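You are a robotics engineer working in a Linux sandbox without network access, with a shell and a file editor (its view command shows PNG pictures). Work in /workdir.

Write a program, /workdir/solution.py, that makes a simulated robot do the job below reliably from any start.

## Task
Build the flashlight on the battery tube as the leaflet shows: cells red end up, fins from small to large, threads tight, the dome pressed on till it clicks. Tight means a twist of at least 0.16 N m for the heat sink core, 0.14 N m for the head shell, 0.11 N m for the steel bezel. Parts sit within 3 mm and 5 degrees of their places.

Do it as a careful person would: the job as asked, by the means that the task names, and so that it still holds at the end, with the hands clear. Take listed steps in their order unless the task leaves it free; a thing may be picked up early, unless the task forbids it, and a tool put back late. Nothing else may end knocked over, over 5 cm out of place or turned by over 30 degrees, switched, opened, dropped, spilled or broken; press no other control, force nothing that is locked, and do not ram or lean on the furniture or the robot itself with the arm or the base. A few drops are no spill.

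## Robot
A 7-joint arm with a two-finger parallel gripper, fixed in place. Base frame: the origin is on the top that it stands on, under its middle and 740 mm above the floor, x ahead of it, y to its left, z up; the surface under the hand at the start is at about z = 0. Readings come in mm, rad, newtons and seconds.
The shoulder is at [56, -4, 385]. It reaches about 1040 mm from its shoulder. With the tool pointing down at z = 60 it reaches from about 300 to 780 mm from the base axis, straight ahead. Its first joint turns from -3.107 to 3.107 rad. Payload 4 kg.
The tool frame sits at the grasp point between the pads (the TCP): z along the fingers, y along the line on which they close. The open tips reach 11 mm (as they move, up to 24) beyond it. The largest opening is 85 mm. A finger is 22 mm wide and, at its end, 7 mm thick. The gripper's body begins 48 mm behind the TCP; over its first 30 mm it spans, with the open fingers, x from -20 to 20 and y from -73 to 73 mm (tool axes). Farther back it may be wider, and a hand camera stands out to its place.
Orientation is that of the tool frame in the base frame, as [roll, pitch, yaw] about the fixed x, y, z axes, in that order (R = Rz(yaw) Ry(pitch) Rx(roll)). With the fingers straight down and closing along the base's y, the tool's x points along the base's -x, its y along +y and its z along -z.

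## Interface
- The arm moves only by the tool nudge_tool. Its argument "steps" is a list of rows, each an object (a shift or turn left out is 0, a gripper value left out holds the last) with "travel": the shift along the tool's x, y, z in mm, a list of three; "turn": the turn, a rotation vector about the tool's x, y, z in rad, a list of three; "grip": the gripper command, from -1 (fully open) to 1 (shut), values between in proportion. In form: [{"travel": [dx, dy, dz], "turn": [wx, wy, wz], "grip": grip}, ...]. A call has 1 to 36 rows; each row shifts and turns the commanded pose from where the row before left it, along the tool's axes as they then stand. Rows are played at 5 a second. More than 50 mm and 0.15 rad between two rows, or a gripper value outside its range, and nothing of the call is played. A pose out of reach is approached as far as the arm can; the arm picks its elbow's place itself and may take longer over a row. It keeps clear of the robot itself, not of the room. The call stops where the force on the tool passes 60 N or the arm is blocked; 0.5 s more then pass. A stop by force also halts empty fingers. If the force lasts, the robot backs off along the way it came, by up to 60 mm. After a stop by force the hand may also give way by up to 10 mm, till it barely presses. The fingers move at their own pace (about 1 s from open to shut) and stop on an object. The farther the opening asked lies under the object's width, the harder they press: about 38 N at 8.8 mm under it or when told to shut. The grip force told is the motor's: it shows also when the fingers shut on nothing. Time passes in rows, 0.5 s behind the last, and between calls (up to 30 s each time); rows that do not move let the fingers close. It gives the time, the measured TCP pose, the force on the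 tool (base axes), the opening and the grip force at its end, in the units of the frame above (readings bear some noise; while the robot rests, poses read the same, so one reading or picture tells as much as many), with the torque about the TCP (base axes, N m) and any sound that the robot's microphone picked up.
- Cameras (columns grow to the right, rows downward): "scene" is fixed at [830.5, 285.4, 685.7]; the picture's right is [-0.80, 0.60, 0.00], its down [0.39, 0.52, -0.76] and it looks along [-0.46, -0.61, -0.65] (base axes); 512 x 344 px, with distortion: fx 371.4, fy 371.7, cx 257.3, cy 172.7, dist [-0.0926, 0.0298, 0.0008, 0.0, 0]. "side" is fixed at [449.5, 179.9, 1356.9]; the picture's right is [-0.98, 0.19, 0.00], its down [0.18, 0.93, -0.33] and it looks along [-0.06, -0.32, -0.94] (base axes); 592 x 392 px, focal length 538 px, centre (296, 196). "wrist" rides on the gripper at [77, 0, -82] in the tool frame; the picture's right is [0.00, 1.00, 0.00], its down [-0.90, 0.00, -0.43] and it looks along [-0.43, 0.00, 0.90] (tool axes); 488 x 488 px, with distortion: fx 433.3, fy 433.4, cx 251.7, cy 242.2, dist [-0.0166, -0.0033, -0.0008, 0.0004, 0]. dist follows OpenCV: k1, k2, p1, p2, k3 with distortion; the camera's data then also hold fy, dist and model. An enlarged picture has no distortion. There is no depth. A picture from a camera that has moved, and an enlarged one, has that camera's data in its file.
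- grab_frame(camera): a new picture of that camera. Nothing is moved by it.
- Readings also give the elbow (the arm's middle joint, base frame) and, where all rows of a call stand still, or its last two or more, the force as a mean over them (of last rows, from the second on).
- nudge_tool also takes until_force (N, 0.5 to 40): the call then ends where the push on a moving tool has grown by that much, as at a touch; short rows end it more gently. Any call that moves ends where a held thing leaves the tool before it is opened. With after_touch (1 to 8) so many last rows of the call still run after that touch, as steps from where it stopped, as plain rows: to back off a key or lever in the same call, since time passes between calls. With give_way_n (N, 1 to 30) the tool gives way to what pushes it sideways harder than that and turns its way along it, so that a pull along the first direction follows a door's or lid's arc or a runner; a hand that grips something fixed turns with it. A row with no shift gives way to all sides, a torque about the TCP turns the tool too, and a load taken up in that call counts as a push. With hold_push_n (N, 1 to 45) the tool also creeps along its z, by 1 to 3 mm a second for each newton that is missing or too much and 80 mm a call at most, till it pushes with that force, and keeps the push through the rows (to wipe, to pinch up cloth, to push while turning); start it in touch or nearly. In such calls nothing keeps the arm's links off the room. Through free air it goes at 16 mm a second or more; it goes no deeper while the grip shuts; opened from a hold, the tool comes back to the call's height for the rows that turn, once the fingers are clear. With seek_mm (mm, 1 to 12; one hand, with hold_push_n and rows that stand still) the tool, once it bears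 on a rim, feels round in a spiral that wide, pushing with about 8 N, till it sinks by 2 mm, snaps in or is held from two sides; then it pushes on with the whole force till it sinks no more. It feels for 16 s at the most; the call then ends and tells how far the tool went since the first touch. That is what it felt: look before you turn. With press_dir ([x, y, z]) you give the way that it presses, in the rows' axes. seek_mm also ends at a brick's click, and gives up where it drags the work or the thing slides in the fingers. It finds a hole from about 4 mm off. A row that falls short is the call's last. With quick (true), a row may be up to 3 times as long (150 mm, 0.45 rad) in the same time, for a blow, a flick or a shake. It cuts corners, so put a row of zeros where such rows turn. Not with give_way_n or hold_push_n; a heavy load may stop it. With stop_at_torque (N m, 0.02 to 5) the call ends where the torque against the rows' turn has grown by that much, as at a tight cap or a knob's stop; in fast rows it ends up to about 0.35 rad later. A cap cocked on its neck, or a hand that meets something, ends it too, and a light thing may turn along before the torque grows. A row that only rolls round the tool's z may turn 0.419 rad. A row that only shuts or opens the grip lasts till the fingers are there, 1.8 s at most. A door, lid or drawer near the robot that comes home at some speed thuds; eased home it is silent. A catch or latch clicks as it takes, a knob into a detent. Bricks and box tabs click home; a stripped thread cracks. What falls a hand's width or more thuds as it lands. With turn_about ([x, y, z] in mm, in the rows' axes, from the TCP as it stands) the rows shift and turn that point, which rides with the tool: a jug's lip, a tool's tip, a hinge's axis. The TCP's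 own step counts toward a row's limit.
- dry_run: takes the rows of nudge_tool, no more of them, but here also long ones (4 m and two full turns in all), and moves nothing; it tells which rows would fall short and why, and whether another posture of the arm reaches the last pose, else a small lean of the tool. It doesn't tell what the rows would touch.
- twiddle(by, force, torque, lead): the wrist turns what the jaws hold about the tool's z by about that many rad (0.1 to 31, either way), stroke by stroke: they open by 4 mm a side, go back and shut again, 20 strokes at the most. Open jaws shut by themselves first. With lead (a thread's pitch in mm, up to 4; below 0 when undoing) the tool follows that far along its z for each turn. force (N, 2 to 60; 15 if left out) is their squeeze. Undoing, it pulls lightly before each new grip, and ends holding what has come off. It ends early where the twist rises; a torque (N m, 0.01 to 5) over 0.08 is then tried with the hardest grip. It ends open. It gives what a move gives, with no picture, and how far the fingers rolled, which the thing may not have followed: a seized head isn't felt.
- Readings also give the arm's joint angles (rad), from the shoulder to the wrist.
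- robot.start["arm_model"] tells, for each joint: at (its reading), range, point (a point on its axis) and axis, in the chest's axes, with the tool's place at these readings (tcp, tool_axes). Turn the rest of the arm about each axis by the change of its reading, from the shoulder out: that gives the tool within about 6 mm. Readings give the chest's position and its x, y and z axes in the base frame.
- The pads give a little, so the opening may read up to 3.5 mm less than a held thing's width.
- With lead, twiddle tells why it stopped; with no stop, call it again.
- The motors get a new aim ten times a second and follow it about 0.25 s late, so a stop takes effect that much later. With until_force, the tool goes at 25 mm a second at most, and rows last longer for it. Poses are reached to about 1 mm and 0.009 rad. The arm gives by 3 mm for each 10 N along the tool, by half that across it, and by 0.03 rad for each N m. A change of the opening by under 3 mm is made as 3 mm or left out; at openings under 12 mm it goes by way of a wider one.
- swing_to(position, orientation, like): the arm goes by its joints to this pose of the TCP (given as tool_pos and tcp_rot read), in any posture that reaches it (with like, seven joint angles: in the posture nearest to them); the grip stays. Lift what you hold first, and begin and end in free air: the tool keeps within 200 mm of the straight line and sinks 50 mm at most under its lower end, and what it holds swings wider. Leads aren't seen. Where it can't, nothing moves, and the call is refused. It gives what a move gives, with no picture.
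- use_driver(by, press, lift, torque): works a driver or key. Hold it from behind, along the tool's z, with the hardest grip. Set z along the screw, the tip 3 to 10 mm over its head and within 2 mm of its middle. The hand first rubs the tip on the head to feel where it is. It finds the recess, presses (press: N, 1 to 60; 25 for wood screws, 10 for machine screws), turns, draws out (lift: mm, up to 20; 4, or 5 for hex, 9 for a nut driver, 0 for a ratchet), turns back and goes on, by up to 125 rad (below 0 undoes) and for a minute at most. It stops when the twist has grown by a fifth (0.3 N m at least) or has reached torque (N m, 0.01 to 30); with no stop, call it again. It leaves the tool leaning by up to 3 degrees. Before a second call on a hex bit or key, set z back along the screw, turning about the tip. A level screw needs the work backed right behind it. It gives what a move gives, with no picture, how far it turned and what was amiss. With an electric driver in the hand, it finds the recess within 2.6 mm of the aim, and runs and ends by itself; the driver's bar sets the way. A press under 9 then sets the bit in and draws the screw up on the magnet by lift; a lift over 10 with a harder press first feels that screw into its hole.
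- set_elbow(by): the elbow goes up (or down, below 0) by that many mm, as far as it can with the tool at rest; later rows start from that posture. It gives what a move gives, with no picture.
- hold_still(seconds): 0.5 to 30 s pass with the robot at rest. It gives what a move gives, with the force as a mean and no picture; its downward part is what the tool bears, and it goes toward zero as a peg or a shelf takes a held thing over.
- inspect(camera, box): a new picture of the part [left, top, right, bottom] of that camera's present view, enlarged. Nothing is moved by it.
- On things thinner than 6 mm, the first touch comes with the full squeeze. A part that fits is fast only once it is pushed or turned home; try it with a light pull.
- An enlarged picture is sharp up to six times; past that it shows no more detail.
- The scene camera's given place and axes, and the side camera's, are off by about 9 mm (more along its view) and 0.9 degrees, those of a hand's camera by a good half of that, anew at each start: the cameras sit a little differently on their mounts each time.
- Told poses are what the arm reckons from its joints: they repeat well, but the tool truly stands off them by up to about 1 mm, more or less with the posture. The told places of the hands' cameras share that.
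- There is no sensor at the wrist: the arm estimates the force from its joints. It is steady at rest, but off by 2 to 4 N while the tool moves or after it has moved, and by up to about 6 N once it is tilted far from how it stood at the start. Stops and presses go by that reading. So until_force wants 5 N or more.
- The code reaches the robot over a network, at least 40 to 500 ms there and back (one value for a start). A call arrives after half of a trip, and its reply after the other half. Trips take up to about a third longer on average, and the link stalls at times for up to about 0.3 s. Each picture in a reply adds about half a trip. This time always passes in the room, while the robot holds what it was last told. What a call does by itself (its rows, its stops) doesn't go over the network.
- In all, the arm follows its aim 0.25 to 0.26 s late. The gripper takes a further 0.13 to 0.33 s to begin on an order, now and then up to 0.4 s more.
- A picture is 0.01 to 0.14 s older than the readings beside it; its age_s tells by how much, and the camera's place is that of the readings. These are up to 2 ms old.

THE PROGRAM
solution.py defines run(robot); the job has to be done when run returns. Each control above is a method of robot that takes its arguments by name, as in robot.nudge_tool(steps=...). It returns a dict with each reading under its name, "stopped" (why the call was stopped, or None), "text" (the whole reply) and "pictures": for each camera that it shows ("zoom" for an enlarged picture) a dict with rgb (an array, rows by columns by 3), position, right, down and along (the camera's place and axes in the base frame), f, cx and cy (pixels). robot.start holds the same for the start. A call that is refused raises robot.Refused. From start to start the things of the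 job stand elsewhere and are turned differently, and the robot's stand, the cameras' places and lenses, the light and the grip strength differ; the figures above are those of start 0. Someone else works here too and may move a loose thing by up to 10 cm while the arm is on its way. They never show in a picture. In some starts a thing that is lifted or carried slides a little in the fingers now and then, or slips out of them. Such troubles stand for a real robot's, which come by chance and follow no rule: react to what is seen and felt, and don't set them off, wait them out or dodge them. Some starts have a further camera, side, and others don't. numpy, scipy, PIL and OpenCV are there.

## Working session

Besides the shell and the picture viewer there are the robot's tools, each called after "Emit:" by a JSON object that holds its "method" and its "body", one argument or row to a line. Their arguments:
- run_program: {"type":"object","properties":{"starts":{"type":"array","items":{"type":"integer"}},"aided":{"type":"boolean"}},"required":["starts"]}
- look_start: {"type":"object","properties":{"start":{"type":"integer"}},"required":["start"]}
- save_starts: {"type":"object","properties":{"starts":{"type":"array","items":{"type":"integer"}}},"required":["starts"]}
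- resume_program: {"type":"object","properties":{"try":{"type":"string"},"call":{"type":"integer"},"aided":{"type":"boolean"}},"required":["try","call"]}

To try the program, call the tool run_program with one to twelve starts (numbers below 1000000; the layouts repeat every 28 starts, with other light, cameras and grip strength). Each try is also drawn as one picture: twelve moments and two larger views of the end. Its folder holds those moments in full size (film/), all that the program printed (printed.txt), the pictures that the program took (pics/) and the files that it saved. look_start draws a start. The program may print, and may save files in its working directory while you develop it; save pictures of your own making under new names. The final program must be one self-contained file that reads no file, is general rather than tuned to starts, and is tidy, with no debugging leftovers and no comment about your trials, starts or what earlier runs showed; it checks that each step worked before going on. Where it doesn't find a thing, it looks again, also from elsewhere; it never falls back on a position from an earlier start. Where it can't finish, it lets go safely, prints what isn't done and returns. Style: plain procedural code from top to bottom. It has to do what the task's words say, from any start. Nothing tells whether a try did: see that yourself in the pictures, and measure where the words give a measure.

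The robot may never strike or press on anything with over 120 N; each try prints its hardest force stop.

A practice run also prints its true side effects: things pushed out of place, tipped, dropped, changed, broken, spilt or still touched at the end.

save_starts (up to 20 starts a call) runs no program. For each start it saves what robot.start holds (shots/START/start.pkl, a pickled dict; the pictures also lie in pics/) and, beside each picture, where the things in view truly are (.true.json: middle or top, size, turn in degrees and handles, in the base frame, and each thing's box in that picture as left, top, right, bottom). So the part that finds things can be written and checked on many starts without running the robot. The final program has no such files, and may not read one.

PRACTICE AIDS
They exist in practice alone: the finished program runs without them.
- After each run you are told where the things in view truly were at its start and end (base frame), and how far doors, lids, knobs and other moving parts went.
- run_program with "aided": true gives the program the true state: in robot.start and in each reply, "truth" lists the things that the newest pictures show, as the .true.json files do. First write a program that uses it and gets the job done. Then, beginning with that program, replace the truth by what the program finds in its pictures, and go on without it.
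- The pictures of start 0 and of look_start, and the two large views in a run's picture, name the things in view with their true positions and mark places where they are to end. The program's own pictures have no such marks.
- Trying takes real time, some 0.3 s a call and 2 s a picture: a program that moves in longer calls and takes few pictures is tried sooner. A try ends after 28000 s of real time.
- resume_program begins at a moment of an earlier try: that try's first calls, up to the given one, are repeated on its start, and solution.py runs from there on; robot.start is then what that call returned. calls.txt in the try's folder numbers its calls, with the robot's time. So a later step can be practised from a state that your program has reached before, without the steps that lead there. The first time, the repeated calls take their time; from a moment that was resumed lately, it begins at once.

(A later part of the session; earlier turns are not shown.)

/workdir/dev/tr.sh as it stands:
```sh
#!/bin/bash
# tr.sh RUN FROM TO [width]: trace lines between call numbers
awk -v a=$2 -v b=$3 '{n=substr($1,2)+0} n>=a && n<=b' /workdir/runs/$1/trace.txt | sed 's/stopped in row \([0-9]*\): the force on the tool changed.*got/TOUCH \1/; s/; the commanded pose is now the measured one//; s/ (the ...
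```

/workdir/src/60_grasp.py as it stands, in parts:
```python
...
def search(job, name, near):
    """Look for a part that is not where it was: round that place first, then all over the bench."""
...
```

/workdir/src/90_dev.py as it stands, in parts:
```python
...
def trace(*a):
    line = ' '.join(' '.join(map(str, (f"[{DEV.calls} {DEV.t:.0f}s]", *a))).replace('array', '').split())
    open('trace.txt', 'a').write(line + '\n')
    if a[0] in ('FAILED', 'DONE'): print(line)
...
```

```bash
cd /workdir && for s in 24 21; do echo == $s; awk '/checkpoint 2 /{f=1} f' runs/038_start$s/trace.txt | grep -v TRUTH | sed 's/stopped in row \([0-9]*\): the force on the tool changed.*got/TOUCH \1/' | cut -c1-130 | head -26; done
```

```text
== 24
[131 216s] ---- checkpoint 2 cell cpu 32
[134 220s] measure cell 0.86 0.92 0.6
[134 220s] grasp cell (([ 326.51, -344.41, 0. ]), ([0., 0., 1.])) [ 0.02 2.88 0. 36.4 ] None
[138 227s] closed 18.4 18.4 [ 0.19 0.11 -0.42]
[143 232s] in hand cell [-0.68 0.2 0.44] [-0. -0. -1.] 0.69 0.85
[146 236s] lined up cell [-0.26 -0.34 7.06] [-0. 0. 1.]
[147 243s] lowered cell False [-0.16 0.46 13.56] -1.9403195907319457
[150 245s] seat cell [ 3.04 2.86 -0.75] [-0.05 -0.04 1. ] 0.61 0.6
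[150 245s] not seated cell True
[155 252s] measure cell 0.74 0.66 1.3
[155 252s] grasp cell (([ 342.71, -271.05, 14.83]), ([-0.05, -0.01, 1. ])) [43.35 3.14 0. 36.4 ] None
[157 256s] missed TOUCH 10 [-0.04 1.12 11.36]
[164 268s] measure cell 0.77 0.69 3.1
[164 268s] grasp cell (([ 338.63, -273.54, 15. ]), ([-0.01, 0.02, 1. ])) [43.31 0. 0. 36.4 ] None
[166 272s] missed TOUCH 10 [ 0.06 0.59 11.5 ]
[170 278s] measure cell 0.7 0.6 3.8
[170 278s] grasp cell (([ 341.3 , -267.37, 15.07]), ([-0.05, -0.06, 1. ])) [43.23 0.26 0. 36.4 ] None
[172 282s] missed TOUCH 10 [-0.38 -0.26 9.65]
[176 287s] measure cell 0.7 0.48 1.1
[176 287s] grasp cell (([ 341.04, -269.86, 14.67]), ([-0.03, -0.02, 1. ])) [43.36 3.4 0. 36.4 ] None
[178 291s] missed TOUCH 10 [ 0.04 -0.28 7.25]
[183 299s] measure cell 0.72 0.71 2.6
[183 299s] grasp cell (([ 337.59, -267.7 , 14.28]), ([ 0. , -0.06, 1. ])) [43.33 5.24 0. 36.4 ] None
[185 302s] missed TOUCH 10 [-0.49 -0.66 10.74]
[189 308s] measure cell 0.73 0.43 1.7
[189 308s] grasp cell (([ 339.3 , -267.66, 13.72]), ([-0.01, -0.04, 1. ])) [43.27 3.14 0. 36.4 ] None
== 21
[160 336s] ---- checkpoint 2 cell cpu 34
[164 343s] measure cell 0.59 0.62 10.6
[164 343s] measure cell 0.47 0.65 10.6
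[164 343s] search cell [ 460.13 -315.06 13.51]
[175 364s] measure cell 0.36 0.6 0.5
[175 364s] measure cell 0.32 0.64 7.0
[175 364s] search cell [ 460.44 -316.42 13.02]
[184 383s] posture True [-0.31 0.07 -0.51 -0.01 0.58 0.02 -0.49] 7
[188 388s] measure cell 0.1 0.57 4.4
[188 388s] measure cell 0.25 0.66 7.5
[188 388s] search cell [ 454.62 -296.07 35.6 ]
[196 403s] measure cell 0.18 0.51 2.6
[196 403s] measure cell 0.26 0.58 3.2
[196 403s] search cell [ 459.19 -325.81 39.3 ]
[232 464s] search cell [1035.67 -298.18 32.5 ]
[242 512s] posture True [-0.12 0.04 -0.46 -0.01 0.75 0.04 -0.36] 9
[246 519s] measure cell 0.9 0.17 0.7
[246 519s] grasp cell (([ 941.39, -299.61, 6. ]), ([0., 0., 1.])) [ 5.12 3.14 0.79 36.4 ] None
[250 528s] closed 18.0 18.4 [-0.05 0.14 0.26]
[251 533s] ! nudge_tool DEV: the held thing left the tool [] [2.0, 2.0, -0.4]
[252 539s] search cell [ 929.9 -295.9 113.1]
[262 556s] measure cell 0.6 0.07 5.0
[262 556s] measure cell 0.29 0.06 6.2
[262 556s] search cell [ 876.83 -230.52 38.09]
[271 572s] measure cell 0.87 0.16 2.8
[271 572s] grasp cell (([ 941.4 , -345.59, 6. ]), ([0., 0., 1.])) [ 5.42 3.14 0.79 36.4 ] None
```

```bash
cd /workdir && for s in 0:261 18:156; do echo == $s; dev/tr.sh 038_start${s%:*} ${s#*:} 999 125 | grep -v TRUTH | sed 's/(\[/[/g' | head -14; done; dev/py dev/fits.py -s330 038_start21 164 175 188 + 038_start0 $(ls runs/038_start0 | grep fit_ | sed 's/fit_0*//; s/.pkl//' | awk '$1>261' | head -3)
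```

```text
== 0:261
[261 426s] ! nudge_tool DEV: the held thing left the tool [] [-0.6, -2.4, 1.7]
[262 432s] search core [ 513.5 -194.7 70.5]
[275 449s] measure core 0.18 0.5 1.1
[275 449s] measure core 0.18 0.52 1.0
[275 449s] search core [ 386.88 -254.65 25.35]
[289 471s] measure core 0.21 0.41 8.2
[289 471s] measure core 0.22 0.41 8.1
[289 471s] search core [ 349.47 -408.08 32.62]
[304 492s] measure core 0.13 0.43 10.2
[304 492s] measure core 0.13 0.45 8.2
[304 492s] search core [ 304.97 -423.7 27.29]
[317 509s] measure core 0.08 0.33 2.0
[317 509s] measure core 0.12 0.39 8.6
[317 509s] search core [ 302.26 -424.31 26.43]
== 18:156
[156 309s] ! nudge_tool stopped in row 7: the held thing left the tool [] [-0.1, 0.1, -1.5]
[157 315s] search cell [ 219.1 -234.2 126.8]
[190 368s] search cell None
[216 434s] search cell None
[241 501s] search cell None
[266 566s] search cell None
[290 628s] search cell None
[317 697s] search cell None
[342 762s] search cell None
[366 821s] search cell None
[391 885s] search cell None
[418 950s] search cell None
[443 1014s] search cell None
[467 1077s] search cell None
```

View /workdir/dev/a.png

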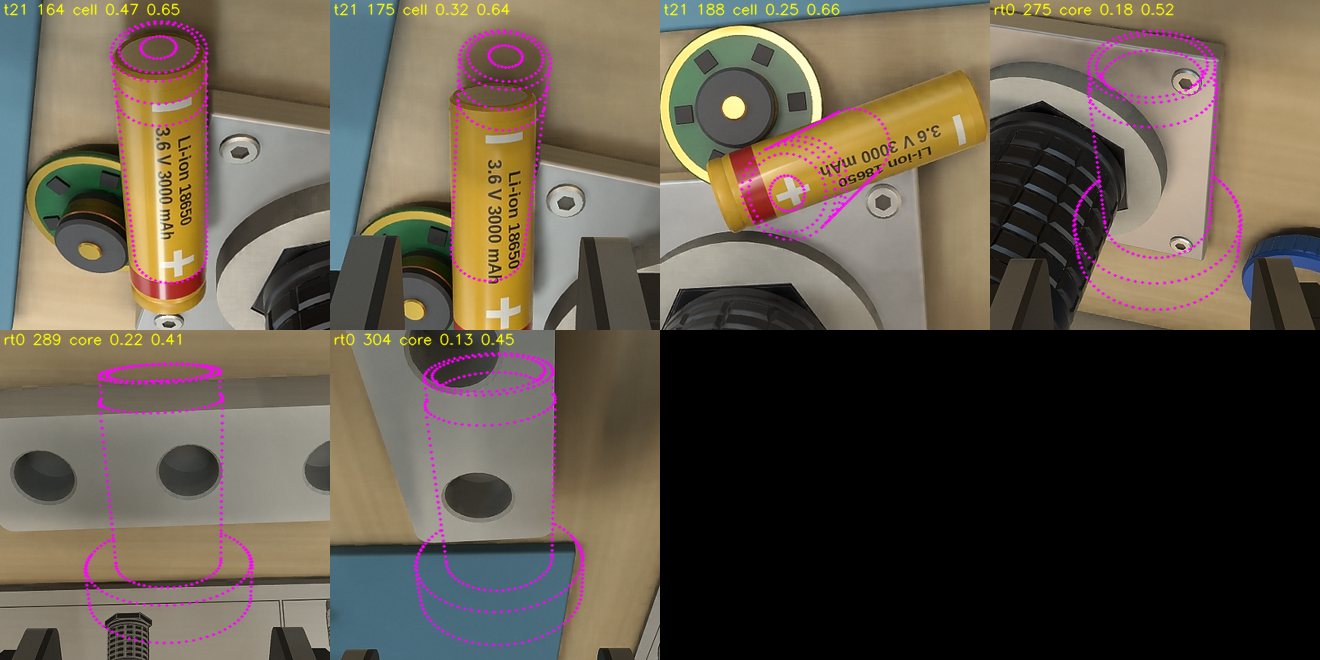

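```bash
cd /workdir && dev/tr.sh 038_start22 830 999 110 | grep -v TRUTH | sed 's/(\[/[/g' | head -12; grep -h "lowered spacer" runs/038_start22/trace.txt | cut -c1-80; cat > dev/bias.py <<'E'
import sys,glob,collections,numpy as np
B=collections.defaultdict(list)
for p in sys.argv[1:]:
  for f in glob.glob(f'runs/{p}_start*/bias.txt'):
    for l in open(f):
        name,call,held,tn,d,rot,m,tube=eval(l); d=np.array(d); rot=np.array(rot)
        if np.linalg.norm(d)<4 and rot[2,2]<-0.9: B[name,'held' if held else 'stack' if np.hypot(m[0]-tube[0],m[1]-tube[1])<20 else 'loose'].append(np.r_[rot.T@d,d[:2]])
for k in sorted(B):
    a=np.array(B[k]); 
    if k[1]=='held': print(k,len(a),'tool',a.mean(0)[:3].round(2),'base',a.mean(0)[3:].round(2),'sd',a.std(0)[:3].round(2))
E
dev/py dev/bias.py 038; dev/py dev/fits.py -s330 -r 038_start22 $(ls runs/038_start22 | grep fit_ | sed 's/fit_0*//; s/.pkl//' | awk '$1>830' | head -4)
```

```text
[830 1583s] ! nudge_tool DEV: the held thing left the tool [] [-1.3, 0.1, 4.5]
[830 1583s] fell short 26 [ 399. -262.9 264.9] [ 489.42 -222.96 291.2 ] [-0.75 0.61 -0.14 1.53 0.07 1.26 -0.1 
[831 1588s] search lens [ 399. -262.9 264.9]
[840 1600s] measure lens 0.41 0.41 6.1
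[840 1600s] measure lens 0.69 0.69 22.8
[840 1600s] search lens [ 561.71 -282.29 19.42]
[848 1612s] measure lens 0.56 0.56 2.5
[848 1612s] grasp lens [ 561.18, -202.42, 0. ], [0., 0., 1.]) [29.1 3.14 0. 65.2 ] None
[852 1619s] closed 40.6 47.2 [1.32 2.12 5.56]
[853 1621s] missed None [1.22 2.22 5.46]
[857 1626s] measure lens 0.7 0.7 1.6
[857 1626s] grasp lens [ 562.8 , -201.01, 0.85], [-0.12, -0.12, 0.99]) [43.25 2.62 0. 65.2 ] None
[439 844s] lowered spacer True [-0.07 -0.3 1.88] 1.8818011137559836
[496 940s] lowered spacer True [-0.49 0.03 1.77] 1.7689487085470574
[554 1031s] lowered spacer True [-0.58 0.17 2.98] 2.983178378300721
('board', 'held') 2 tool [ 0.78 -0.28 -0.15] base [ 0.74 -0.28] sd [0.38 0.34 0.56]
('cell', 'held') 17 tool [0.66 0.04 0.03] base [ 0.49 -0.4 ] sd [0.46 0.45 0.42]
('centring ring', 'held') 1 tool [ 0.87 -0.56  0.07] base [1.03 0.05] sd [0. 0. 0.]
('dimmer', 'held') 1 tool [ 1.13 -0.09  0.4 ] base [ 0.86 -0.74] sd [0. 0. 0.]
('gasket', 'held') 4 tool [ 0.22 -0.93 -0.03] base [ 0.34 -0.62] sd [0.42 0.36 0.09]
('large fin', 'held') 1 tool [ 0.52 -0.42  0.15] base [ 0.66 -0.07] sd [0. 0. 0.]
('medium fin', 'held') 1 tool [ 0.4  -0.52  0.23] base [0.65 0.09] sd [0. 0. 0.]
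('pill', 'held') 1 tool [-0.11 -0.51  0.27] base [0.16 0.5 ] sd [0. 0. 0.]
('reflector', 'held') 1 tool [ 0.32 -0.45 -0.17] base [0.54 0.09] sd [0. 0. 0.]
('small fin', 'held') 1 tool [ 0.9  -0.18  0.65] base [ 0.7  -0.45] sd [0. 0. 0.]
('spacer', 'held') 3 tool [ 0.62 -0.73  0.16] base [0.9  0.32] sd [0.17 0.11 0.25]
```

View /workdir/dev/a.png

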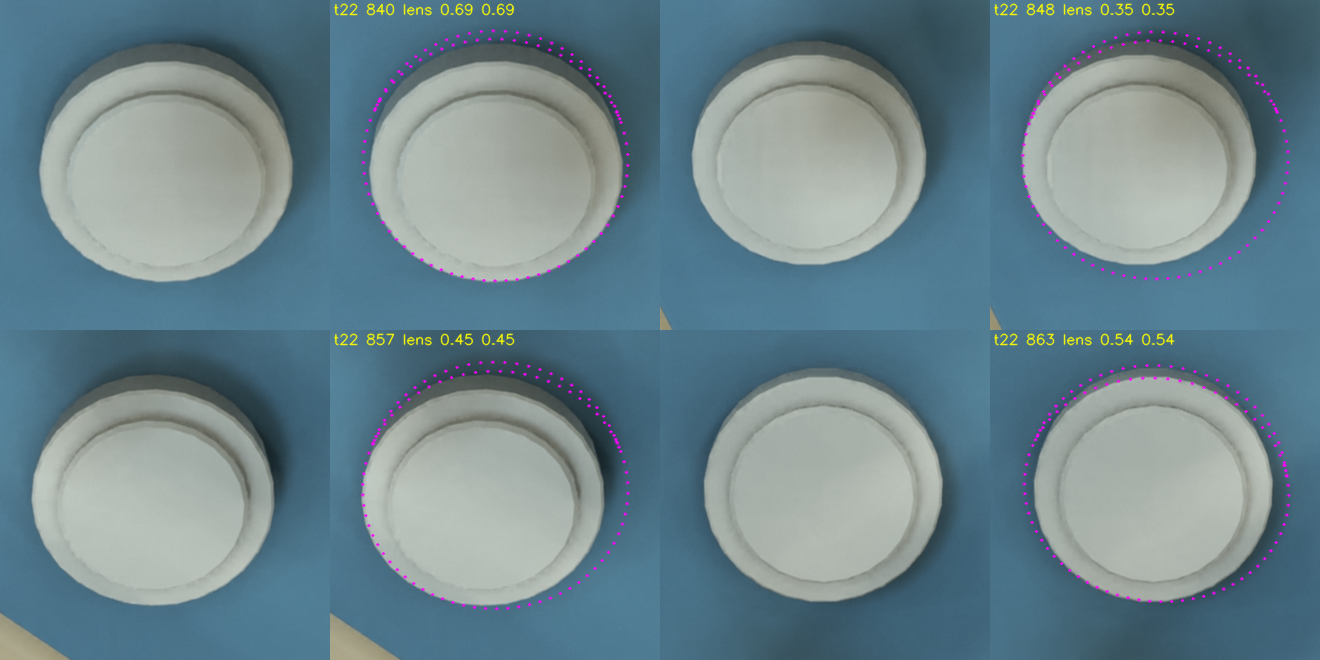

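```bash
cd /workdir && cat > dev/v.py <<'E'
import glob,re,numpy as np
np.set_printoptions(precision=2,suppress=True,linewidth=200)
R=[]
for d in sorted(glob.glob('runs/03[368]_start*')):
    l=[x for x in open(d+'/trace.txt') if 'calibrate' in x][-1]
    x=np.array(re.search(r'calibrate \[(.*?)\]',l)[1].split(),float)
    u=x[6:8]-[60,0]; u/=np.linalg.norm(u); o=x[9:12]
    R.append([*x[:3],*x[6:8],o[:2]@u,o[1]*u[0]-o[0]*u[1],o[2]])
R=np.array(R); print(R[-6:]); print(R.mean(0),R.std(0))
for f in sorted(glob.glob('runs/038_start*/bias.txt')):
    A={'held':[],'stack':[],'loose':[]}
    for l in open(f):
        name,call,held,tn,d,rot,m,tube=eval(l); d=np.array(d); rot=np.array(rot)
        if np.linalg.norm(d)<3 and rot[2,2]<-0.9: A['held' if held else 'stack' if np.hypot(m[0]-tube[0],m[1]-tube[1])<20 else 'loose'].append(np.r_[d,(rot.T@d)[:2]])
    print(f[9:16],{k:(len(v),np.mean(v,0)) for k,v in A.items() if v})
E
dev/py dev/v.py | sed 's/array//g'
```

```text
[[   2.56    1.64   -4.94  349.82 -272.39   -0.37   -0.05    0.  ]
 [   0.54    1.7     4.62  400.1  -172.78   -0.27    0.19   -0.08]
 [   0.27   -0.56    2.49  300.6  -272.58   -0.09    0.08    0.04]
 [   1.39   -1.8     2.22  399.43 -272.92    0.22    0.29   -0.04]
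 [  -0.4    -1.03    0.29  349.67 -223.2     0.06   -0.37   -0.29]
 [  -2.8    -6.16   -2.01  349.96 -272.32    0.06    0.13    0.1 ]]
[  -0.36   -1.08    0.64  396.08 -162.75   -0.03   -0.11   -0.05] [  2.33   1.99   6.43  78.17 174.12   0.15   0.36   0.12]
start0/ {'held': (5, ([ 0.61, -0.55, -0.08,  1.01,  0.25])), 'stack': (4, ([ 0.43, -0.41,  0.51,  0.57,  0.02])), 'loose': (27, ([ 0.65, -0.21, -0.17,  0.7 , -0.17]))}
start14 {'held': (3, ([ 0.01, -0.1 ,  0.2 ,  0.02,  0.09])), 'stack': (3, ([ 0.35, -0.07,  1.11,  0.43, -0.14])), 'loose': (29, ([-0.06, -0.19,  0.06, -0.  ,  0.07]))}
start18 {'held': (2, ([-0.19, -0.67, -0.1 ,  0.34,  0.61])), 'stack': (2, ([-0.33, -0.83,  0.72,  0.36,  0.82])), 'loose': (19, ([-0.44, -0.11,  0.34, -0.16,  0.45]))}
start21 {'held': (2, ([ 0.66, -0.55, -0.16,  0.86,  0.07])), 'stack': (2, ([ 1.03, -1.1 ,  0.79,  1.52,  0.24])), 'loose': (16, ([ 1.19, -0.28,  0.04,  1.05, -0.64]))}
start22 {'held': (18, ([ 0.67, -0.12, -0.19,  0.51, -0.61])), 'stack': (16, ([ 0.45, -0.03, -0.26,  0.4 , -0.25])), 'loose': (117, ([ 0.56,  0.04, -0.12,  0.44, -0.38]))}
start24 {'held': (3, ([ 0.78, -0.58,  0.26,  0.96, -0.14])), 'stack': (7, ([ 0.4 , -1.02,  1.39,  1.14,  0.37])), 'loose': (15, ([ 0.14, -0.47,  0.53,  0.52,  0.14]))}
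```

```bash
cd /workdir && cat > dev/v.py <<'E'
import glob,re,collections,numpy as np
S=collections.defaultdict(list)
for d in glob.glob('runs/03[368]_start*'):
    L=open(d+'/trace.txt').read().splitlines()
    for a,b,c in zip(L,L[1:],L[2:]):
        m=re.match(r'\[.*?\] measure ([a-z ]+) (\S+) (\S+) (\S+)$',a)
        if m and 'grasp' in b and 'closed' in c and '038_start21' not in d: S[m[1]].append((float(m[2]),float(m[3])))
for n,a in S.items(): a=np.array(a); print(n,len(a),np.percentile(a[:,0],[0,10,50]).round(2),np.percentile(a[:,1],[0,10,50]).round(2))
E
dev/py dev/v.py; grep -n "fly_over\|look_from_above" src/*.py | cut -c1-60; tail -3 runs/038_start22/calls.txt | cut -c1-150
```

```text
cell 93 [0.5  0.8  0.86] [0.49 0.61 0.85]
board 25 [0.87 0.87 0.89] [0.77 0.86 0.89]
core 39 [0.59 0.65 0.76] [0.35 0.36 0.66]
dimmer 21 [0.79 0.81 0.84] [0.66 0.68 0.74]
spacer 69 [0.55 0.71 0.88] [0.51 0.63 0.85]
small fin 20 [0.84 0.85 0.88] [1. 1. 1.]
medium fin 18 [0.84 0.86 0.88] [1. 1. 1.]
large fin 17 [0.82 0.84 0.87] [1. 1. 1.]
pill 18 [0.86 0.87 0.9 ] [0.63 0.91 0.98]
centring ring 17 [0.8  0.81 0.86] [0.56 0.84 1.  ]
shell 17 [0.69 0.71 0.74] [0.28 0.36 0.71]
reflector 18 [0.81 0.82 0.86] [0.81 0.82 0.86]
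gasket 47 [0.75 0.84 0.87] [0.85 0.99 1.  ]
lens 29 [0.51 0.61 0.79] [0.56 0.66 0.88]
bezel 16 [0.77 0.79 0.84] [0.64 0.9  1.  ]
dome 12 [0.84 0.87 0.88] [0.58 0.6  0.7 ]
src/30_camera.py:107:def look_from_above(job, point, distanc
src/50_bench.py:30:        place = find_mats(list(filter(Non
src/50_bench.py:79:        view = look_from_above(job, spot,
src/50_bench.py:131:        view = look_from_above(job, floo
src/50_bench.py:153:    views = list(filter(None, (look_from
src/60_grasp.py:320:        views = list(filter(None, (look_
985 1775.8 s nudge_tool
986 1777.0 s swing_to
987 1777.1 s inspect
```

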